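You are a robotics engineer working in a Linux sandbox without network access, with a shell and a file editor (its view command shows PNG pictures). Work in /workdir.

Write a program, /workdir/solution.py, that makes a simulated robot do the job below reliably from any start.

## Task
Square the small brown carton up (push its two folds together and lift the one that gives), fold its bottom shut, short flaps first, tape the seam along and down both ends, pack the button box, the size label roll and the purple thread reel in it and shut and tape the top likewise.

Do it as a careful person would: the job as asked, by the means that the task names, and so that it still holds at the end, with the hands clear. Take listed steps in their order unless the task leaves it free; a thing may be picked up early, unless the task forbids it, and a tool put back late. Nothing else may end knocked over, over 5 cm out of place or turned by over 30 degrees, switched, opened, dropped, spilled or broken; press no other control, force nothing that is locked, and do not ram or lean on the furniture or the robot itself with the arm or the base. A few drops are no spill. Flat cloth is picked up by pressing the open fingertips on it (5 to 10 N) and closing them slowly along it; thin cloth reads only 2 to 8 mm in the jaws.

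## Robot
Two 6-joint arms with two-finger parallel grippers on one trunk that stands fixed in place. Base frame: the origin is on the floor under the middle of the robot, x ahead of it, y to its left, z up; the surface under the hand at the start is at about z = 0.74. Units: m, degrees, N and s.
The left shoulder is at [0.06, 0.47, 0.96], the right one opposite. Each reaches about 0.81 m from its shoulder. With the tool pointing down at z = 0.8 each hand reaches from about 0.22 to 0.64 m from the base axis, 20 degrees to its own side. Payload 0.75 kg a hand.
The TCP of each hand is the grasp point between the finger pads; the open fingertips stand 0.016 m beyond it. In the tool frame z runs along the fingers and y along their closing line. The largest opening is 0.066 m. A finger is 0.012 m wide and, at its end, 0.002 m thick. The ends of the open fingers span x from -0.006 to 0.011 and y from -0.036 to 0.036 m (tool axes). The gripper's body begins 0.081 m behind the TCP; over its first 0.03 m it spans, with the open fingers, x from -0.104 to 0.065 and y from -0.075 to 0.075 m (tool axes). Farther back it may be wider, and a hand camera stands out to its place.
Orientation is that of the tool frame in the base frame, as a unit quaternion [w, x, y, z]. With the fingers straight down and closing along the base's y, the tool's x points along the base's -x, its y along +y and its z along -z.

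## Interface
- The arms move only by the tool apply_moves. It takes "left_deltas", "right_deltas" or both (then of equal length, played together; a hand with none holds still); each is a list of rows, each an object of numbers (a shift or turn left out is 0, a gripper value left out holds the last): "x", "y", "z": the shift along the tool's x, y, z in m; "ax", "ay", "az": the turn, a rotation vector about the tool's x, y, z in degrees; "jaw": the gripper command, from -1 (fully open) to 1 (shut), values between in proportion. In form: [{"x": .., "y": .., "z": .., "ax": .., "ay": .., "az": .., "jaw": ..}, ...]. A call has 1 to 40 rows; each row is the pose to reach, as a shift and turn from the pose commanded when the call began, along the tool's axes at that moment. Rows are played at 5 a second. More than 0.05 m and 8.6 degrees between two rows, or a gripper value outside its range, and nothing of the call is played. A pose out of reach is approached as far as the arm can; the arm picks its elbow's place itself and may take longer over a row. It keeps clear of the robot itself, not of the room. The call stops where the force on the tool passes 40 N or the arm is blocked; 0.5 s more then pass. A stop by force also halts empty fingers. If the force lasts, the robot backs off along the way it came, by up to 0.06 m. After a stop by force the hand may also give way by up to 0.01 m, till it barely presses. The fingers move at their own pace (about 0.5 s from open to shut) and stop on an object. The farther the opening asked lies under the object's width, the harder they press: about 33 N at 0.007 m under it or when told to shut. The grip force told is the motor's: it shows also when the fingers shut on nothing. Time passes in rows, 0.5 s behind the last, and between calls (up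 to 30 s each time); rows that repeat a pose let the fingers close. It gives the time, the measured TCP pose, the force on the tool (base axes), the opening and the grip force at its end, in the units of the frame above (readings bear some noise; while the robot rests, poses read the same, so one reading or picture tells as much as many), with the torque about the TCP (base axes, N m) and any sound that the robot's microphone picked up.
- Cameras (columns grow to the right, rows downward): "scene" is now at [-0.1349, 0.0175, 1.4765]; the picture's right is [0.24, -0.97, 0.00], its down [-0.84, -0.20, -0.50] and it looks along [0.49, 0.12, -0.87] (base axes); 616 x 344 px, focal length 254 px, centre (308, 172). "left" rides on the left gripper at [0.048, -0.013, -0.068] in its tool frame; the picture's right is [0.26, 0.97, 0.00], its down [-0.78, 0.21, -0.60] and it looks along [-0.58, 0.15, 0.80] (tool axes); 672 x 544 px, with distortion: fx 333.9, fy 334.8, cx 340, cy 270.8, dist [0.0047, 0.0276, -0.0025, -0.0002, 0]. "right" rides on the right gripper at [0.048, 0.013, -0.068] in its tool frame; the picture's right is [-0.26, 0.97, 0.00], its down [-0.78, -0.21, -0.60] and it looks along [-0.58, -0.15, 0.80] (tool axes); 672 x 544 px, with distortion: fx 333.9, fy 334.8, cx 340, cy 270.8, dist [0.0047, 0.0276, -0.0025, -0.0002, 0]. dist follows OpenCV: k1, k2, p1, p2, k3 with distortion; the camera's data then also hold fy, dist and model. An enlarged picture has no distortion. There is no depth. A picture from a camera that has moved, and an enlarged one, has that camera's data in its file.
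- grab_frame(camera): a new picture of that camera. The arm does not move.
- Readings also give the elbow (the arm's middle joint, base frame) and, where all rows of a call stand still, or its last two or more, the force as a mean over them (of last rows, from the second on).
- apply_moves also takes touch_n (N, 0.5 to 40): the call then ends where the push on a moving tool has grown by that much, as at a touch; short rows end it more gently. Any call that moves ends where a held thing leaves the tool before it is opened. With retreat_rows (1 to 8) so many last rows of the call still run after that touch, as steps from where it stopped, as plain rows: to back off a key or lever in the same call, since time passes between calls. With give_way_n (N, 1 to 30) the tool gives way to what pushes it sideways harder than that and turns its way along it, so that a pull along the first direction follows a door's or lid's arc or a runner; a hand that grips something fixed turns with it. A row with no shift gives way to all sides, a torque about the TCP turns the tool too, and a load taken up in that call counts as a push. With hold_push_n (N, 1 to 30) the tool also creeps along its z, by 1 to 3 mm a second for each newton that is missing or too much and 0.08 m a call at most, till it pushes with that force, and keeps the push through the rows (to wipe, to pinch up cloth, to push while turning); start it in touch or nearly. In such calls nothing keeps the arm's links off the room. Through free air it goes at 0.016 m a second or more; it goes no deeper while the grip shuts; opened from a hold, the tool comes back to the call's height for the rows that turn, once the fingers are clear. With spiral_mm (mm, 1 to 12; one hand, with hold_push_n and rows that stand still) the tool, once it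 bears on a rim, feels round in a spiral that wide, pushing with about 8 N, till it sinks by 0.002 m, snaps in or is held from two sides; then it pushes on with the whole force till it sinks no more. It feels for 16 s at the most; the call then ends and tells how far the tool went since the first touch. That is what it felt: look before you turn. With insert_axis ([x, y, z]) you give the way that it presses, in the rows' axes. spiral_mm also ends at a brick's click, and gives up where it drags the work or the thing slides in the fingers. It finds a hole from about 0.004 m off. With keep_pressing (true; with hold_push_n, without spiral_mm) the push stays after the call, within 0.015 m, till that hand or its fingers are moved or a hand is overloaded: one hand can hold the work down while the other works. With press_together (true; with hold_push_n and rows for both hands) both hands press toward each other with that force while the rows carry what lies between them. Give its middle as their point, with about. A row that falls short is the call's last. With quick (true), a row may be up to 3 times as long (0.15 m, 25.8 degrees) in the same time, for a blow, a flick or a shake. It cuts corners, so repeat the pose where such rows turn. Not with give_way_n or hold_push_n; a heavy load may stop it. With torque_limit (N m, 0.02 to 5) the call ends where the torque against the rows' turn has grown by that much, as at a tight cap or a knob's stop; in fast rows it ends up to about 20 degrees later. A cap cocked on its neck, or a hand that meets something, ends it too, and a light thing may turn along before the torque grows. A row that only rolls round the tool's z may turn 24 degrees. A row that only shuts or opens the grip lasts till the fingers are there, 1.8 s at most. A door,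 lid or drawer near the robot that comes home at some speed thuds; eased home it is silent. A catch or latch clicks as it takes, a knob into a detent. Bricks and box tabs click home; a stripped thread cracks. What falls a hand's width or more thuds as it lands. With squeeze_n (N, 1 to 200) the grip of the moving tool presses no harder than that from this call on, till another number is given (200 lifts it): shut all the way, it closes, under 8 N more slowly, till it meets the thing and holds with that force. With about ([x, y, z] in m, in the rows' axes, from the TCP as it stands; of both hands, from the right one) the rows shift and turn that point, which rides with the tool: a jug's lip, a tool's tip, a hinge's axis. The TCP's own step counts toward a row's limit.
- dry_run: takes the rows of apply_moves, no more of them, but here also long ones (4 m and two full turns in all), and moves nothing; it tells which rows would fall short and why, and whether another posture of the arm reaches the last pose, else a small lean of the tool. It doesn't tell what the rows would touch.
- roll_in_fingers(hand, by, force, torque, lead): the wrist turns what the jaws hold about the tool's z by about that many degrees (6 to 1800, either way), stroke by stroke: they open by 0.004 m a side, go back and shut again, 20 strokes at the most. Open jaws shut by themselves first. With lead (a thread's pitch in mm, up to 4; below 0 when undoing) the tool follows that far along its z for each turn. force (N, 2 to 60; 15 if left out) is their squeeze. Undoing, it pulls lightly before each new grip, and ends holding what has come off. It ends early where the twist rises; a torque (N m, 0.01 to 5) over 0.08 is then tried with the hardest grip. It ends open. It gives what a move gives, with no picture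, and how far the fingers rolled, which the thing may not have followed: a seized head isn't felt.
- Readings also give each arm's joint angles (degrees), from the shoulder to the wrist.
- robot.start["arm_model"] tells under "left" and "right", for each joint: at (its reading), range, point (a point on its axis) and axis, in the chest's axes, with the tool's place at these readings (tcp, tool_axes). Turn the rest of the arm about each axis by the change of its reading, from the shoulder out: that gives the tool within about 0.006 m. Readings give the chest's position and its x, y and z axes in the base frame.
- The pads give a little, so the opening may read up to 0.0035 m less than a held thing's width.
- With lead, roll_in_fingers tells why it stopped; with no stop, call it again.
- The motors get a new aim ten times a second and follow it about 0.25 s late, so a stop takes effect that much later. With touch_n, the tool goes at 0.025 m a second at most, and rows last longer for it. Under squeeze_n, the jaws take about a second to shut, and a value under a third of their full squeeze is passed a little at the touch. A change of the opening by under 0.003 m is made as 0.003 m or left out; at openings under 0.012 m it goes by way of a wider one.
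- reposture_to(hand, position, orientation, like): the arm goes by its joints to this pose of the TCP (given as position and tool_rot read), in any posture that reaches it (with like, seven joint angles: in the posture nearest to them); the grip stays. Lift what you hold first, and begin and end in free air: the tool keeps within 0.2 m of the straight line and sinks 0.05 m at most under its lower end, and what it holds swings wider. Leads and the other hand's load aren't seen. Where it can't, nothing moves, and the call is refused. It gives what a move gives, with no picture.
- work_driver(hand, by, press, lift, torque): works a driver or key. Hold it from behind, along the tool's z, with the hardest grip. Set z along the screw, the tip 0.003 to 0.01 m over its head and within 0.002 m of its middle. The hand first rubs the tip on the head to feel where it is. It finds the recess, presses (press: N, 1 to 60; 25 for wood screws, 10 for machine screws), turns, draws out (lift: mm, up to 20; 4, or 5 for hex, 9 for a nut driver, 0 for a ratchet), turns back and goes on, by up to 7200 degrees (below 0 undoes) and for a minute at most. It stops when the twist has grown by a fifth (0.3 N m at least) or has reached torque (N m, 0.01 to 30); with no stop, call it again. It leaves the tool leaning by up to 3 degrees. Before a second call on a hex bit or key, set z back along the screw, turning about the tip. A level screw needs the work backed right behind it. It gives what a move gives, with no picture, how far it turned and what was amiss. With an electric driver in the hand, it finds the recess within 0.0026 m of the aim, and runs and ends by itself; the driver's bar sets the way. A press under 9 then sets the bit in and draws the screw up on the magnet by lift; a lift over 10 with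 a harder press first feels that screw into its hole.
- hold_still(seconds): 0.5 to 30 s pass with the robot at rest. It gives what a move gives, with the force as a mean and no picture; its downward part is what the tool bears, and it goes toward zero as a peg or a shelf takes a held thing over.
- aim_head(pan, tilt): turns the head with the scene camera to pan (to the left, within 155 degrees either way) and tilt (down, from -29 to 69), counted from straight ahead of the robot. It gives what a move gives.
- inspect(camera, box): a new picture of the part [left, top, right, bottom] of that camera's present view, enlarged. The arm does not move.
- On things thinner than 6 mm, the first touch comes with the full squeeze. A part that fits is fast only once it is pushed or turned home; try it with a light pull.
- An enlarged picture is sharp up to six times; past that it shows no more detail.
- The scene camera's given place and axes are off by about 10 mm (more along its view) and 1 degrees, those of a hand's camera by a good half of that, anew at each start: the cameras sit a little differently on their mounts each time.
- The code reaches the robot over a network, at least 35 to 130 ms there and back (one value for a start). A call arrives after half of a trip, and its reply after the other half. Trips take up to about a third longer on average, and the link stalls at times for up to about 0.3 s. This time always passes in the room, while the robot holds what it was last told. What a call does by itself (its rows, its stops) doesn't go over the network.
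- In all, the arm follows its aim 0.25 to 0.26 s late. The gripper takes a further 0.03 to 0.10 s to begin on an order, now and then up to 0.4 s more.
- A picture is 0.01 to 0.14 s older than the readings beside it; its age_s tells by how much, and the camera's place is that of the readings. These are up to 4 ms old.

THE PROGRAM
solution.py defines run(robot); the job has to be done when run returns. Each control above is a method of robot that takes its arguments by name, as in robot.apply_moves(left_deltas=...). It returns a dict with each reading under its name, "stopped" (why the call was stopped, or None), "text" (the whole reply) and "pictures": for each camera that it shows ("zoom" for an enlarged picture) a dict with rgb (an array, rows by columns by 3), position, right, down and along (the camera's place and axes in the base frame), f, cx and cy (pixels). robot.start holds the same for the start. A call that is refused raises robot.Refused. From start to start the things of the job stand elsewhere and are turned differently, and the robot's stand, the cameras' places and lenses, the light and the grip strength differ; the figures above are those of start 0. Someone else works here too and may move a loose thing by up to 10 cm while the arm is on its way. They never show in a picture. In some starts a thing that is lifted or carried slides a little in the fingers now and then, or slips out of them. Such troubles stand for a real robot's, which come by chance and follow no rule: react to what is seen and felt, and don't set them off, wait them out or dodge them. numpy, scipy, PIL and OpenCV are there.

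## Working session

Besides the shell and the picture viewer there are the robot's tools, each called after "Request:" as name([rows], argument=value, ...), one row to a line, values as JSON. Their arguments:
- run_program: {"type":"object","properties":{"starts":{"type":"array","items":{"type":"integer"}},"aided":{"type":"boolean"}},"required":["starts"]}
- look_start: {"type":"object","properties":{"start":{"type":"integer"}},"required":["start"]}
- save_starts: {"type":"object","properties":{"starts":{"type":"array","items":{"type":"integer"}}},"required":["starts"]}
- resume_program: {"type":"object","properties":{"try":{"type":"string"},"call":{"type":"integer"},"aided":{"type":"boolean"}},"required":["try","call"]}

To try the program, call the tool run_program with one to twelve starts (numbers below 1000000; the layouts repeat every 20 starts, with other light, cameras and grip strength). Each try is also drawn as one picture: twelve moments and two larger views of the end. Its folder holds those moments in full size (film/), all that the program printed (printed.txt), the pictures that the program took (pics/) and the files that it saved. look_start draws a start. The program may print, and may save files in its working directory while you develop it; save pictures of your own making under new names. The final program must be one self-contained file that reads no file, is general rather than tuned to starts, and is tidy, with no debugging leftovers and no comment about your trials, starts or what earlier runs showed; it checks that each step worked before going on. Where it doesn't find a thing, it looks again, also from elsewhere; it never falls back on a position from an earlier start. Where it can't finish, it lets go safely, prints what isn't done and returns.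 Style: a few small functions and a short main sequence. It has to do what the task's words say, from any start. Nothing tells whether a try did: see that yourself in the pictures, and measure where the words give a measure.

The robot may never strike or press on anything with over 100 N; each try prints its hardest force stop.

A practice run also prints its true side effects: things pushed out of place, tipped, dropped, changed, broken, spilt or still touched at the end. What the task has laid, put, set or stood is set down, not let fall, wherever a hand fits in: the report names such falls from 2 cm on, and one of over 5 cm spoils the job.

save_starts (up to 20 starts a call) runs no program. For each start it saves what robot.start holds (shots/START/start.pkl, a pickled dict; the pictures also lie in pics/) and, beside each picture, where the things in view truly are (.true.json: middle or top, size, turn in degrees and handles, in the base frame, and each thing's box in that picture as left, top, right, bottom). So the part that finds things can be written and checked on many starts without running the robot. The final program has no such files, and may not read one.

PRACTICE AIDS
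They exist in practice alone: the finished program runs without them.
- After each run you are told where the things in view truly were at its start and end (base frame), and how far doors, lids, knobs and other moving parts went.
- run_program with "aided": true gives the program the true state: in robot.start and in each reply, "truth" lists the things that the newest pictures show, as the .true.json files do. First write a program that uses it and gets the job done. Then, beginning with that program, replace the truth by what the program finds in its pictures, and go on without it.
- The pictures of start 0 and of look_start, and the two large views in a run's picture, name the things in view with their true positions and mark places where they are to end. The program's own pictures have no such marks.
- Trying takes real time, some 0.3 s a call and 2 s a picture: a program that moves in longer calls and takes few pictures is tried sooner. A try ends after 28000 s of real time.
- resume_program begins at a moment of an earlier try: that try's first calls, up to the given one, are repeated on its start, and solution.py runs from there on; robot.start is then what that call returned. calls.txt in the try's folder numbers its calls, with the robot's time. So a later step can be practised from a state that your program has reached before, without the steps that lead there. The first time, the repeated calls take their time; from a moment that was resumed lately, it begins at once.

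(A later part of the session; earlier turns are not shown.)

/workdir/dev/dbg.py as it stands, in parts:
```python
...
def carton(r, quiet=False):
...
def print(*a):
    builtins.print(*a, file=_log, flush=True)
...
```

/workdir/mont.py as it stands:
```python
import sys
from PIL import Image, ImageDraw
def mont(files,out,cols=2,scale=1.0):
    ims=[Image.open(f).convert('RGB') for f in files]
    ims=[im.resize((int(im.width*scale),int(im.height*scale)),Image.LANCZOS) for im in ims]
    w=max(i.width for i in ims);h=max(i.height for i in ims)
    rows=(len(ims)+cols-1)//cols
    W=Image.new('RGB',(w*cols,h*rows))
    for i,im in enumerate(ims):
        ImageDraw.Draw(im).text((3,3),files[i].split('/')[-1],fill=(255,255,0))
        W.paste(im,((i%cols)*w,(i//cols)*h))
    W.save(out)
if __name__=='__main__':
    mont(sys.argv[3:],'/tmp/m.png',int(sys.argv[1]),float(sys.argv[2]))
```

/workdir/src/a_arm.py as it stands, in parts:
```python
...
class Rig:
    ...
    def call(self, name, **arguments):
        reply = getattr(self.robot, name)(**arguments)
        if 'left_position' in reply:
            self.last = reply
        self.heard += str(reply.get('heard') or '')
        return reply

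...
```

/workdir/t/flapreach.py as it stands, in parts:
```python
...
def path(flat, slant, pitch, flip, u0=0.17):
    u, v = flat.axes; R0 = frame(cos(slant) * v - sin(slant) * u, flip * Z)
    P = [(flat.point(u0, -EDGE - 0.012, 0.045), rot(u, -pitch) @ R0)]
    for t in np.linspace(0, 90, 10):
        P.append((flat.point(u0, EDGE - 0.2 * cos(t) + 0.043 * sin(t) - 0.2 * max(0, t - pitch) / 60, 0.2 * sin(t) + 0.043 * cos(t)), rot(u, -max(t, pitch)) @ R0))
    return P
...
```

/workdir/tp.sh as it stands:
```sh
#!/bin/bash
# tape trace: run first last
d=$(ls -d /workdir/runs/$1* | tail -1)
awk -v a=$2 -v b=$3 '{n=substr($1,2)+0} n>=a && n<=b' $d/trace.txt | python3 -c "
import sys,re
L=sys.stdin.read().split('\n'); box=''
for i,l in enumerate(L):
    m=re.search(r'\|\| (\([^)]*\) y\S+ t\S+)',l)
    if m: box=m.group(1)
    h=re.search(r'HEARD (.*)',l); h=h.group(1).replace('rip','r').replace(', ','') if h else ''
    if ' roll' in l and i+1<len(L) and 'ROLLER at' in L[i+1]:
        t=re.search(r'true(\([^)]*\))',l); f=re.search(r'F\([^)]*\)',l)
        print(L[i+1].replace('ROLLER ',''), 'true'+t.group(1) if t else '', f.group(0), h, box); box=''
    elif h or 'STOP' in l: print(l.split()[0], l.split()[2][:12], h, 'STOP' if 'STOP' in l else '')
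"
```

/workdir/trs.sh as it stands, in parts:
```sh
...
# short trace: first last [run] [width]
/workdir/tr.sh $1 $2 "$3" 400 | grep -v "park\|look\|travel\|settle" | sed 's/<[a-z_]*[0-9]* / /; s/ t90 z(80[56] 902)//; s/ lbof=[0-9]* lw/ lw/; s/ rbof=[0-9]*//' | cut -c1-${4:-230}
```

View /tmp/m.png

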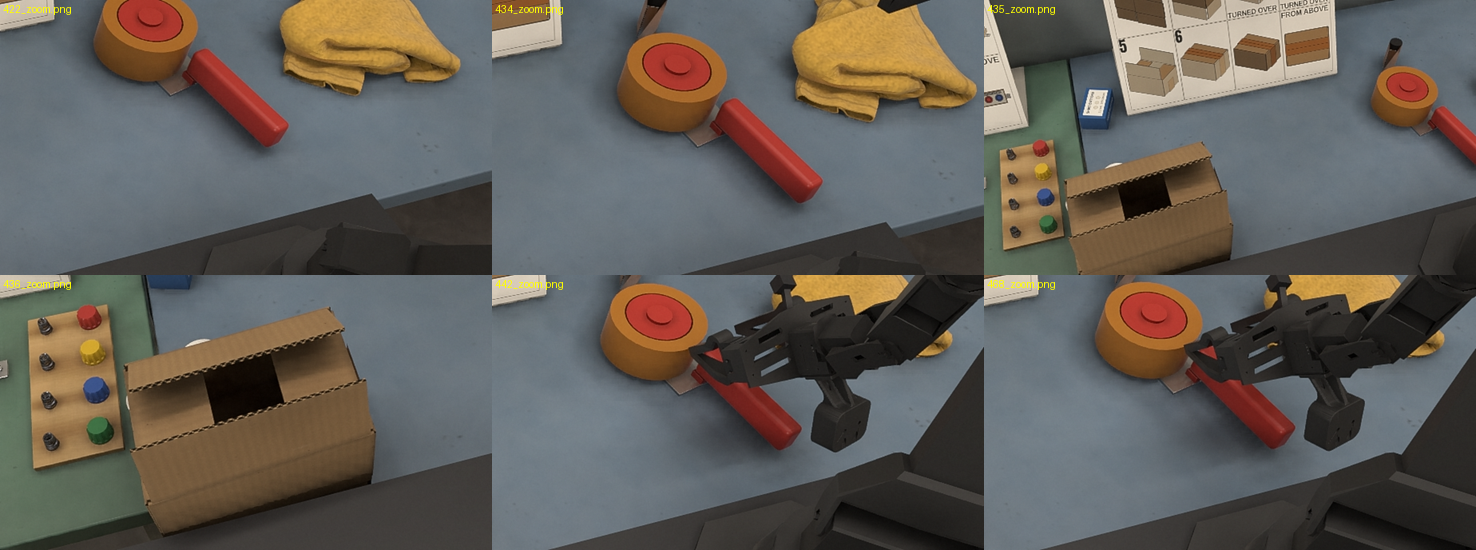

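```bash
cd /workdir && python3 mont.py 3 0.85 runs/087_start53/pics/{370,371,377}_zoom.png; grep -h "hold_down127[35]\|hold_down12[0-9][0-9]<tape_seam" runs/08[27]*/trace.txt | grep "e([-0-9]* [-0-9]* [1-9][0-9])" | sed 's/<tape_[a-z_]*[0-9]*//; s/lbof=[0-9]* //; s/r[bt]o*f=[-0-9]*//g; s/ltf=[-0-9]*//' | cut -c1-170
```

```text
#208 t579 hold_down1253 |L (317 -130 909) e(2 -10 36) F(1 0 15) w66 || (399 -87 854) y147 t90 z(806 902) babof=90 fbof=90 lw=88 
#487 t1324 hold_down1253 |L (316 -126 845) e(3 -11 35) F(-4 6 21) w66 || (397 -86 790) y-35 t90 z(742 838) babof=90 batf=90 fbof=90 ftf=90  lw=88  
#394 t937 hold_down1253 |L (323 -157 912) e(3 -12 39) F(0 1 17) w66 || (394 -112 854) y150 t90 z(806 902) babof=90 fbof=89 lw=87 
#461 t1104 hold_down1253 |L (321 -90 913) e(6 -11 40) F(1 5 18) w66 || (384 -32 854) y158 t90 z(806 902) babof=90 fbof=89 lw=87 
#528 t1285 hold_down1253 |L (317 -92 913) e(4 -14 40) F(0 0 18) w66
#610 t1474 hold_down1253 |L (305 -83 911) e(2 -13 38) F(-2 4 16) w66 || (365 -14 854) y167 t90 z(806 902) babof=90 fbof=90 lw=87 
#681 t1641 hold_down1253 |L (297 -81 911) e(2 -13 38) F(-1 3 18) w66
#749 t1806 hold_down1253 |L (291 -81 911) e(1 -13 38) F(0 1 18) w66
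#240 t606 hold_down1273 |L (309 -78 911) e(5 -9 38) F(-2 1 18) w66 || (382 -49 854) y144 t90 z(806 902) babof=90 fbof=90 lw=88 
#263 t653 hold_down1273 |L (398 -124 911) e(8 -7 38) F(2 -1 17) w0
#310 t779 hold_down1273 |L (309 -78 911) e(5 -11 38) F(-1 2 17) w66
#333 t826 hold_down1273 |L (397 -126 911) e(6 -8 38) F(-5 4 17) w0
#588 t1503 hold_down1273 |L (311 -81 847) e(1 -13 36) F(-5 5 21) w66 || (389 -53 790) y-38 t90 z(742 838) babof=90 batf=90 fbof=90 ftf=90  lw=90  
#612 t1550 hold_down1273 |L (400 -131 847) e(6 -11 37) F(-6 6 16) w0
#337 t829 hold_down1273 |L (313 -154 910) e(0 -7 37) F(1 -4 17) w66 || (391 -111 854) y153 t90 z(806 902) babof=90 fbof=90 ftf=3 lw=88 
#361 t880 hold_down1273 |L (411 -187 910) e(5 -4 37) F(6 -8 14) w0
#598 t1559 hold_down1273 |L (315 -148 846) e(5 -7 36) F(-3 5 19) w66 || (387 -109 790) y-30 t90 z(742 838) babof=90 batf=90 fbof=90 ftf=90  lw=88  
#621 t1608 hold_down1273 |L (405 -189 846) e(6 -6 35) F(-2 2 15) w0
#668 t1748 hold_down1273 |L (333 -170 846) e(6 -6 36) F(-3 5 18) w66
#749 t1937 hold_down1273 |L (332 -171 846) e(6 -7 36) F(1 -2 16) w66
#248 t625 hold_down1273 |L (320 -125 913) e(5 -9 40) F(-2 4 20) w66 || (391 -88 854) y148 t90 z(806 902) babof=90 fbof=89 ftf=2 lw=87 
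#271 t671 hold_down1273 |L (412 -165 913) e(6 -6 40) F(-2 1 16) w0
#521 t1338 hold_down1273 |L (304 -123 849) e(3 -10 39) F(-3 4 20) w66 || (372 -80 790) y-30 t90 z(742 838) babof=90 batf=90 fbof=90 ftf=90  lw=87  
#544 t1384 hold_down1273 |L (399 -160 849) e(7 -7 38) F(-4 5 16) w0 HEARD rip
#329 t798 hold_down1273 |L (321 -152 937) e(-2 -16 64) F(-3 5 27) w66 || (380 -129 854) y151 t90 z(806 902) babof=58 batf=12 fbof=56 ftf=-7 lw=89 
#351 t846 hold_down1273 |L (410 -202 918) e(6 -3 45) F(6 -4 20) w0 || (335 -45 854) y137 t90 z(806 902) babof=48 batf=5 fbof=56 lw=90 
#430 t1092 hold_down1273 |L (257 -2 910) e(-1 -11 37) F(2 -2 25) w66 || (326 -42 854) y94 t92 z(806 902) babof=14 batf=4 fbof=90 lw=87 
```

View /tmp/m.png

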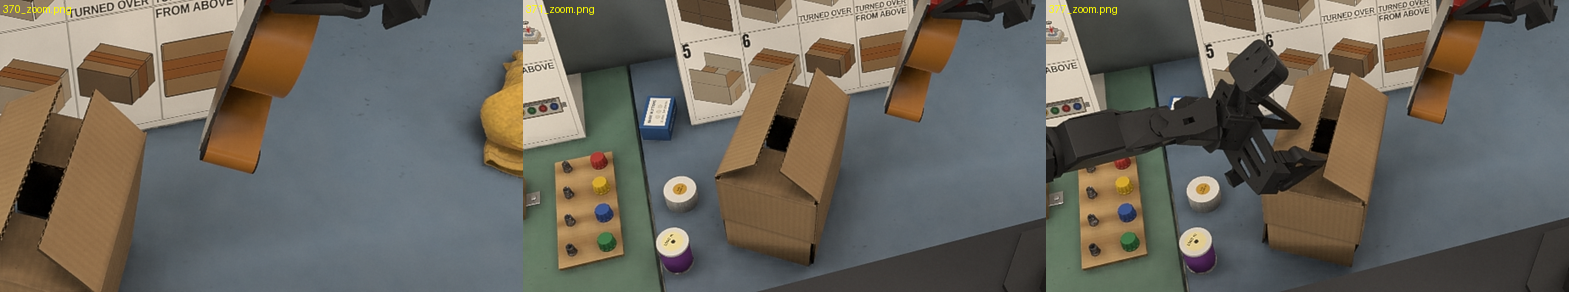

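```bash
cd /workdir
sed -n '/== 13/,$p' runs/087_start45/log.txt | cut -c1-150 | head -40; ./tp.sh 087_start45 598 700 | cut -c1-130 | head -42
```

```text
== 13 tape #574 t=1498
    the tape gun (366 -505) 3 err (0 0)
    GRIP ('(9 0 0)', array([  0. , -12.2,   0. ]))
    box #590 (353 -166) yaw -30.5 angle 92.5 flaps [45. 51.] err (-2 2) -0.5 true angle 88.2
    box #599 (351 -165) yaw -30.6 angle 92.5 flaps [90 90] err (-4 3) -0.6 true angle 88.2
  #606 heard snap, rip
  #626 heard snap
    TAPE ran True
    the tape gun (358 -504) 3 err (-1 0)
    box #644 (373 -186) yaw -26.0 angle 92.5 flaps [90 90] err (-3 2) -0.0 true angle 88.2
    TAPE shows False
    GRIP ('(3 0 0)', array([  0. , -11.1,   0. ]))
    box #660 (373 -186) yaw -26.0 angle 92.5 flaps [86. 78.] err (-3 2) -0.0 true angle 88.2
    box #669 (372 -186) yaw -25.9 angle 92.5 flaps [90 90] err (-4 2) 0.1 true angle 88.2
    box #681 (372 -186) yaw -26.0 angle 92.5 flaps [90 90] err (-4 2) 0.0 true angle 88.2
    box #693 (372 -186) yaw -25.9 angle 92.5 flaps [90 90] err (-4 2) 0.1 true angle 88.2
    TAPE ran False
    the tape gun (360 -506) 3 err (0 0)
    GRIP ('(7 0 0)', array([  0. , -11.2,   0. ]))
    box #741 (371 -187) yaw -26.8 angle 92.5 flaps [ 85. 100.] err (-3 1) -0.8 true angle 88.2
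    box #750 (370 -187) yaw -26.7 angle 92.5 flaps [90 90] err (-4 2) -0.7 true angle 88.2
    box #762 (370 -187) yaw -26.7 angle 92.5 flaps [90 90] err (-4 2) -0.7 true angle 88.2
    box #774 (370 -187) yaw -26.7 angle 92.5 flaps [90 90] err (-4 2) -0.7 true angle 88.2
    TAPE ran False
    the tape gun (363 -506) 2 err (0 -1)
  #820 heard thud
  #820 STOP stopped in row 6 (right hand): the held thing left the tool; the commanded pose is now the measured one
  #820 DROPPED something slipped out of the fingers
FAILED Failed('the tape gun was not found') locate:807 < g:1644 < tidy_gun:1253 < tape:1354 < run_steps:1636
     true (402 -128 790) yaw -26.0 tilt 90 z [0.742, 0.838];babof=90.0 batf=90.3 baw=91.8 fbof=90.0 ftf=90.3 lbof=89.7 ltf=90.0 lw=88.2 rbof=89.6 rtf=
#600 at(126 -2 -68) cmd(130 -55) true(123 0 -74) F(2 -1 0)  (387 -109 790) y-30 t90
#603 at(108 4 -55) cmd(88 -55) true(111 6 -64) F(16 1 -5) r 
#604 at(106 1 -51) cmd(85 -49) true(111 3 -61) F(9 -2 -9)  (386 -109 790) y-30 t90
#605 at(106 3 -46) cmd(83 -45) true(110 6 -55) F(11 -1 -8) r 
#606 at(105 2 -33) cmd(83 -30) true(112 5 -44) F(5 -2 -12) snapr 
#607 at(105 1 -11) cmd(82 -8) true(110 4 -21) F(6 -2 -10) r 
#608 at(71 0 31) cmd(68 32) true(73 2 23) F(13 3 -2) rr 
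#609 at(70 16 17) cmd(68 -2) true(63 8 13) F(6 2 13) r 
#610 at(3 11 18) cmd(-5 1) true(-2 6 13) F(8 1 7) rrr 
#613 at(-13 12 19) cmd(-20 1) true(-16 2 13) F(6 4 7)  
#622 at(-110 13 15) cmd(-115 5) true(-107 -9 11) F(2 1 -2) rrr (386 -109 790) y-30 t90
#625 at(-102 33 -25) cmd(-88 -48) true(-111 -5 -5) F(-7 10 12)  (403 -127 790) y-26 t90
#626 at(-146 2 60) cmd(-150 60) true(-171 -17 62) F(0 1 -9) snap 
#670 at(117 2 -63) cmd(130 -55) true(114 7 -65) F(-3 -1 7)  (403 -127 790) y-26 t90
#675 at(116 -5 -65) cmd(88 -55) true(112 -4 -67) F(15 2 -5)  (403 -127 790) y-26 t90
#676 at(119 -5 -58) cmd(93 -49) true(114 -4 -61) F(-13 -2 -7)  
#677 at(121 -5 -53) cmd(96 -45) true(119 -5 -57) F(-13 -1 -5)  
#678 at(125 -5 -38) cmd(98 -30) true(121 -5 -41) F(-3 0 -10)  
#679 at(129 -5 -19) cmd(102 -8) true(126 -5 -22) F(-1 0 -10)  
#680 at(162 -178 46) cmd(135 50) true(161 -168 42) F(12 -1 -1)  
#682 at(132 11 -48) cmd(130 -55) true(131 -32 -41) F(-7 1 11)  
#687 at(113 -11 -65) cmd(88 -55) true(113 -42 -64) F(14 2 -5)  
#688 at(112 -13 -60) cmd(86 -49) true(115 -44 -60) F(4 0 -10)  
#689 at(112 -12 -55) cmd(85 -45) true(114 -41 -55) F(10 0 -7)  
#690 at(111 -12 -41) cmd(85 -30) true(113 -42 -42) F(2 0 -10)  
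#691 at(111 -13 -19) cmd(84 -8) true(114 -43 -19) F(2 0 -9)  
#692 at(157 -182 46) cmd(135 50) true(161 -210 46) F(12 -2 -2)  
#694 at(137 2 -52) cmd(130 -55) true(143 -58 -41) F(-5 0 8)  
#699 at(107 0 -58) cmd(88 -55) true(114 -49 -53) F(17 1 -6)  
#700 at(101 -2 -53) cmd(76 -49) true(113 -49 -50) F(17 0 -7)  
```

```bash
cd /workdir && sed -n '/== 8/,/== 9/p' runs/087_start44/log.txt | cut -c1-150 | head -40; ./tp.sh 087_start44 240 275 | cut -c1-130 | head -22; ./tp.sh 087_start44 310 345 | cut -c1-130 | head -22
```

```text
== 8 tape #220 t=555
    the tape gun (361 -499) -9 err (12 3)
    GRIP ('(3 0 0)', array([ 0. , -8.3,  0. ]))
    box #235 (345 -98) yaw -35.3 angle 87.5 flaps [46. 51.] err (4 6) 0.7 true angle 88.1
    box #241 (344 -96) yaw -35.5 angle 87.5 flaps [90 90] err (3 6) 0.5 true angle 88.1
  #268 heard snap
    TAPE ran True
    the tape gun (365 -504) -11 err (11 3)
    box #287 (345 -97) yaw -35.6 angle 87.5 flaps [90 90] err (4 6) 0.4 true angle 88.0
    TAPE shows False
    GRIP ('(-2 0 0)', array([ 0. , -7.3,  0. ]))
    box #304 (345 -96) yaw -35.6 angle 87.5 flaps [78. 87.] err (4 6) 0.4 true angle 88.0
    box #311 (345 -97) yaw -35.6 angle 87.5 flaps [90 90] err (4 6) 0.4 true angle 88.0
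  #338 heard snap
    TAPE ran True
    the tape gun (364 -501) -11 err (12 3)
    box #355 (345 -98) yaw -35.6 angle 87.5 flaps [90 90] err (5 6) 0.4 true angle 88.0
    TAPE shows True
     true (381 -51 854) yaw 144.0 tilt 90 z [0.806, 0.902];babof=90.1 batf=1.9 baw=92.0 fbof=90.4 lbof=90.0 lw=88.0 rbof=90.2 rw=88.0
== 9 turn_over #356 t=898
#242 at(132 -2 -70) cmd(130 -55) true(122 -6 -58) F(2 0 1)  (382 -49 854) y144 t90
#247 at(114 4 -56) cmd(88 -55) true(113 0 -49) F(16 0 -4) r 
#248 at(113 2 -52) cmd(91 -49) true(114 0 -46) F(2 -4 -8)  
#249 at(113 1 -50) cmd(90 -45) true(113 0 -43) F(4 -4 -11)  
#250 at(112 1 -36) cmd(90 -30) true(112 -1 -28) F(6 -3 -11) r 
#251 at(113 2 -14) cmd(89 -8) true(111 0 -6) F(6 -4 -11) r 
#252 at(71 2 33) cmd(68 32) true(66 0 40) F(14 6 0) r 
#253 at(69 7 6) cmd(68 -2) true(61 4 15) F(10 5 4) r 
#254 at(8 10 5) cmd(-5 -10) true(-2 7 15) F(10 4 6) rr 
#257 at(-15 10 8) cmd(-20 -10) true(-25 5 15) F(-1 -7 3) r (382 -50 854) y144 t90
#264 at(-112 9 6) cmd(-115 5) true(-122 4 12) F(-3 -12 -10) rr 
#267 at(-104 12 -48) cmd(-88 -48) true(-113 4 -51) F(-4 3 0)  
#268 at(-152 3 58) cmd(-150 60) true(-166 -4 59) F(-2 -1 -11) snap 
#312 at(130 -1 -67) cmd(130 -55) true(121 -2 -55) F(1 0 0)  
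#317 at(117 3 -56) cmd(88 -55) true(112 2 -46) F(16 0 -3) r 
#318 at(115 2 -50) cmd(94 -49) true(111 0 -40) F(-8 -7 -8)  
#319 at(115 1 -48) cmd(92 -45) true(111 1 -38) F(4 -4 -10)  
#320 at(115 2 -34) cmd(92 -30) true(112 2 -24) F(5 -3 -10)  
#321 at(114 2 -11) cmd(92 -8) true(111 1 -1) F(4 -4 -9) r 
#322 at(73 2 31) cmd(68 32) true(68 2 42) F(13 5 1) r 
#323 at(72 5 4) cmd(68 -2) true(65 6 15) F(9 5 2)  
#324 at(9 9 3) cmd(-5 -12) true(-1 7 15) F(10 3 6) rrr 
#327 at(-13 11 6) cmd(-20 -12) true(-24 8 14) F(-3 -7 3) r 
#334 at(-108 8 5) cmd(-115 5) true(-116 1 14) F(-3 -12 -10) rr (381 -51 854) y144 t90
#337 at(-102 13 -47) cmd(-88 -48) true(-113 4 -50) F(-4 4 1) r 
#338 at(-148 2 58) cmd(-150 60) true(-164 -4 60) F(0 0 -9) snap 
```

```bash
cd /workdir
for d in runs/079* runs/082* runs/084* runs/087*; do grep -B1 "cmd(-115 5)\|cmd(-88 -48)" $d/trace.txt | python3 -c "
import sys,re
L=[l for l in sys.stdin.read().split('\n') if l and l!='--']
for a,b in zip(L[::2],L[1::2]):
    t=re.search(r'true(\([^)]*\))',a); h=re.search(r'HEARD (.*)',a); f=re.search(r'F\([^)]*\)',a); m=re.search(r'\|\| (\([^)]*\) y\S+)',a)
    print('$d'[5:] if '-115 5' in b else '   ->', re.search(r'at\([^)]*\)',b).group(0), 'T'+t.group(1) if t else '', f.group(0) if '-88' in b else '', h.group(1).replace('rip','r').replace(', ','') if h else '', m.group(1) if m else '', end='\n' if '-88' in b else '')
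"; done
```

```text
082_start21 at(-108 6 4) T(-118 -4 12)  rr (398 -88 854) y147   -> at(-100 10 -48) T(-111 -3 -54) F(-4 4 2) r 
082_start21 at(-107 5 5) T(-118 -5 14)  rr    -> at(-100 10 -49) T(-114 -6 -54) F(-5 4 2) rsnapr 
082_start33 at(-112 6 13) T(-116 -10 12)  rr    -> at(-102 11 -47) T(-112 -15 -60) F(-5 2 1)  
087_start44 at(-112 9 6) T(-122 4 12)  rr    -> at(-104 12 -48) T(-113 4 -51) F(-4 3 0)  
087_start44 at(-108 8 5) T(-116 1 14)  rr (381 -51 854) y144   -> at(-102 13 -47) T(-113 4 -50) F(-4 4 1) r 
087_start44 at(-108 9 6) T(-118 1 13)  rr    -> at(-102 15 -47) T(-113 2 -50) F(-6 4 0) r 
087_start45 at(-111 14 17) T(-107 0 12)  rrr (390 -110 854) y153   -> at(-105 16 -47) T(-111 0 -59) F(-6 3 2)  
087_start45 at(-110 13 15) T(-107 -9 11)  rrr (386 -109 790) y-30   -> at(-102 33 -25) T(-111 -5 -5) F(-7 10 12)  (403 -127 790) y-26
087_start48 at(-106 13 11) T(-110 12 9)  rr (389 -90 854) y148   -> at(-105 16 -46) T(-111 10 -55) F(-6 4 2)  
087_start48 at(-109 10 12) T(-114 1 9)  rr    -> at(-103 16 -45) T(-113 0 -58) F(-7 3 2) snapr 
087_start53 at(-84 8 11) T(106 -29 1)   (335 -38 854) y123   -> at(-96 48 2) T(84 -12 11) F(-3 12 29)  (337 -37 854) y115
```

```bash
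cd /workdir && cat > t/pic.py <<'E'
"""pic.py RUN call... -> file names of the zoom pictures taken in these calls (my numbering)"""
import sys, glob, os
run = sorted(glob.glob('/workdir/runs/%s*' % sys.argv[1]))[0]
looks = [int(l.split()[0][1:]) for l in open(run + '/trace.txt') if ' look' in l]
files = sorted(glob.glob(run + '/pics/*_zoom.png'), key=lambda f: int(os.path.basename(f).split('_')[0]))
files = files[-len(looks):]
for c in map(int, sys.argv[2:]):
    k = min(range(len(looks)), key=lambda i: abs(looks[i] - c)); print(files[k])
E
python3 mont.py 2 1.0 $(python3 t/pic.py 087_start44 288 356) $(python3 t/pic.py 087_start45 645 670)
```

```text
(no output)
```

View /tmp/m.png

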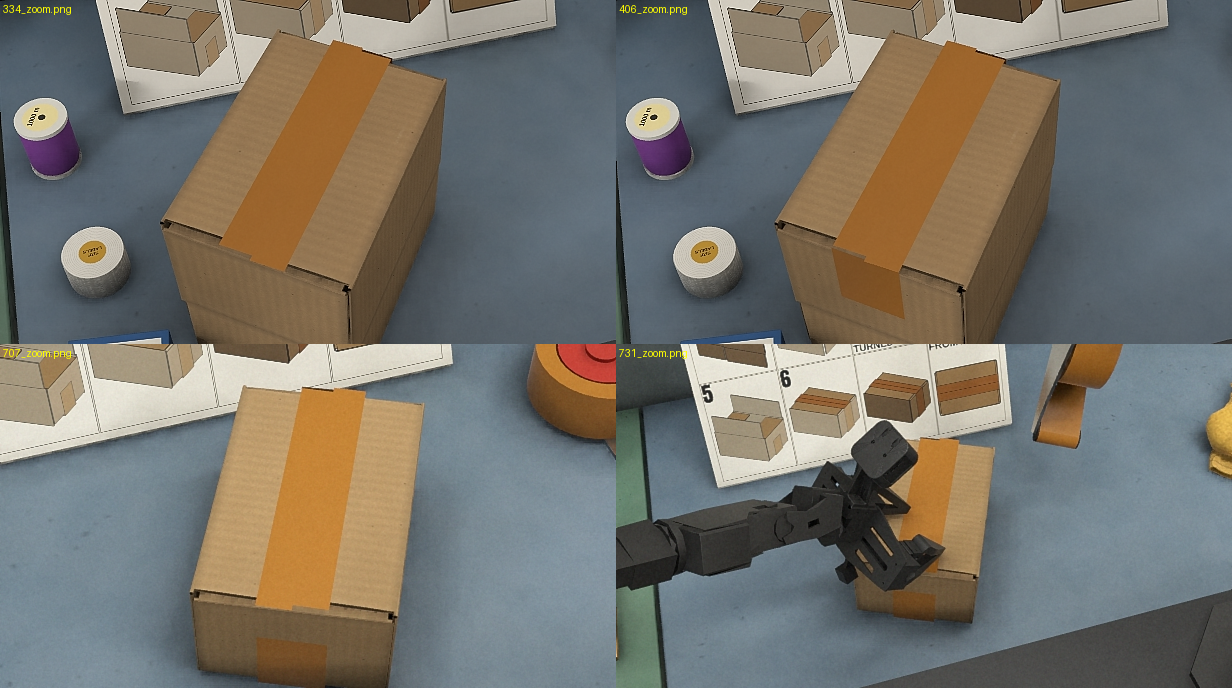

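```bash
cd /workdir && for d in runs/079* runs/082* runs/087*; do echo "$(basename $d) $(grep '    cal' $d/log.txt | tail -1 | sed 's/L .*//') gun $(grep 'tape gun' $d/log.txt | head -1 | sed 's/.*gun//') GRIP $(grep GRIP $d/log.txt | sed "s/.*GRIP//; s/array//; s/ 0 0)'//; s/[]['(),]//g; s/ 0\. //g; s/  */ /g" | tr '\n' ';')"; done; python3 mont.py 4 0.6 $(ls runs/087_start53/pics/*_zoom.png | sed -n 2,9p)
```

```text
079_start0     cal 7 5 (-1 -3 -19) [-0.1  1.  -0.3]  gun  (387 -444) -6 err (-8 0) GRIP  4 -5.4 ; 3 -5.8 ; 1 -7.3 ; 3 -4.9 ; 2 -5.2 ; -1 -7.8 ; 3 -7.3 ; 3 -6.1 ;
079_start12     cal 7 7 (18 6 -5) [-0.2 -0.1  0.4]  gun  (382 -580) 5 err (11 3) GRIP  5 -10.6 ;
079_start17     cal 7 6 (2 -3 -10) [-0.9  0.7  0.9]  gun  (453 -523) 9 err (10 2) GRIP  14 -14.3 ; 14 -13.2 ; 13 -10.9 ; 14 -11.6 ; 13 -11.4 ; 14 -11.1 ;
079_start3     cal 7 7 (3 8 -1) [ 0.  -0.6  0.4]  gun  (379 -516) 11 err (7 -2) GRIP  5 -9.8 ; 5 -6.9 ; 5 -8.1 ; 4 -6.7 ; -3 -5.2 ; 5 -11.1 ;
082_start21     cal 7 7 (-5 -3 -8) [ 0.9  0.  -0.6]  gun  (408 -497) 0 err (-2 -3) GRIP  7 -15. 0.; 6 -14.9 ;
082_start25     cal 7 6 (-3 7 18) [-0.4  0.1 -0.2]  gun  (339 -498) 4 err (0 2) GRIP 
082_start27     cal 7 6 (-20 7 21) [ 0.1  0.  -1.2]  gun  (388 -340) 10 err (1 -1) GRIP 
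082_start33     cal 6 7 (-6 -1 8) [-0.6 -1.6 -0. ]  gun  (331 -598) 10 err (16 3) GRIP  14 -15.4 ; 16 -13.1 ; 13 -16.1 ; 15 -11.9 ; 15 -10.5 ; 15 -9.3 ;
087_start42     cal 14 10 (4 -12 -14) [-0.5 -0.2  0. ]  gun  (425 -403) 10 err (7 3) GRIP 
087_start44     cal 7 7 (20 1 -23) [0.5 0.5 0.4]  gun  (360 -498) -9 err (11 4) GRIP  3 -8.3 ; -2 -7.3 ; 2 -7.9 ;
087_start45     cal 7 6 (2 5 11) [ 0.4 -0.5 -1.1]  gun  (339 -500) 5 err (0 0) GRIP  8 -15.8 ; 9 -12.2 ; 3 -11.1 ; 7 -11.2 ;
087_start47     cal 6 6 (1 -2 10) [ 0.2 -0.5 -0.6]  gun  (391 -342) 10 err (4 -3) GRIP 
087_start48     cal 6 7 (0 4 3) [ 1.  -0.6  0.6]  gun  (453 -484) -5  GRIP  13 -6.4 ; 16 -8.3 ;
087_start53     cal 6 7 (16 -8 -25) [-0.4  0.1 -0.1]  gun  (334 -602) 10 err (19 -1) GRIP  18 -10.3 ; None; 15 0.1; None; None; None;
```

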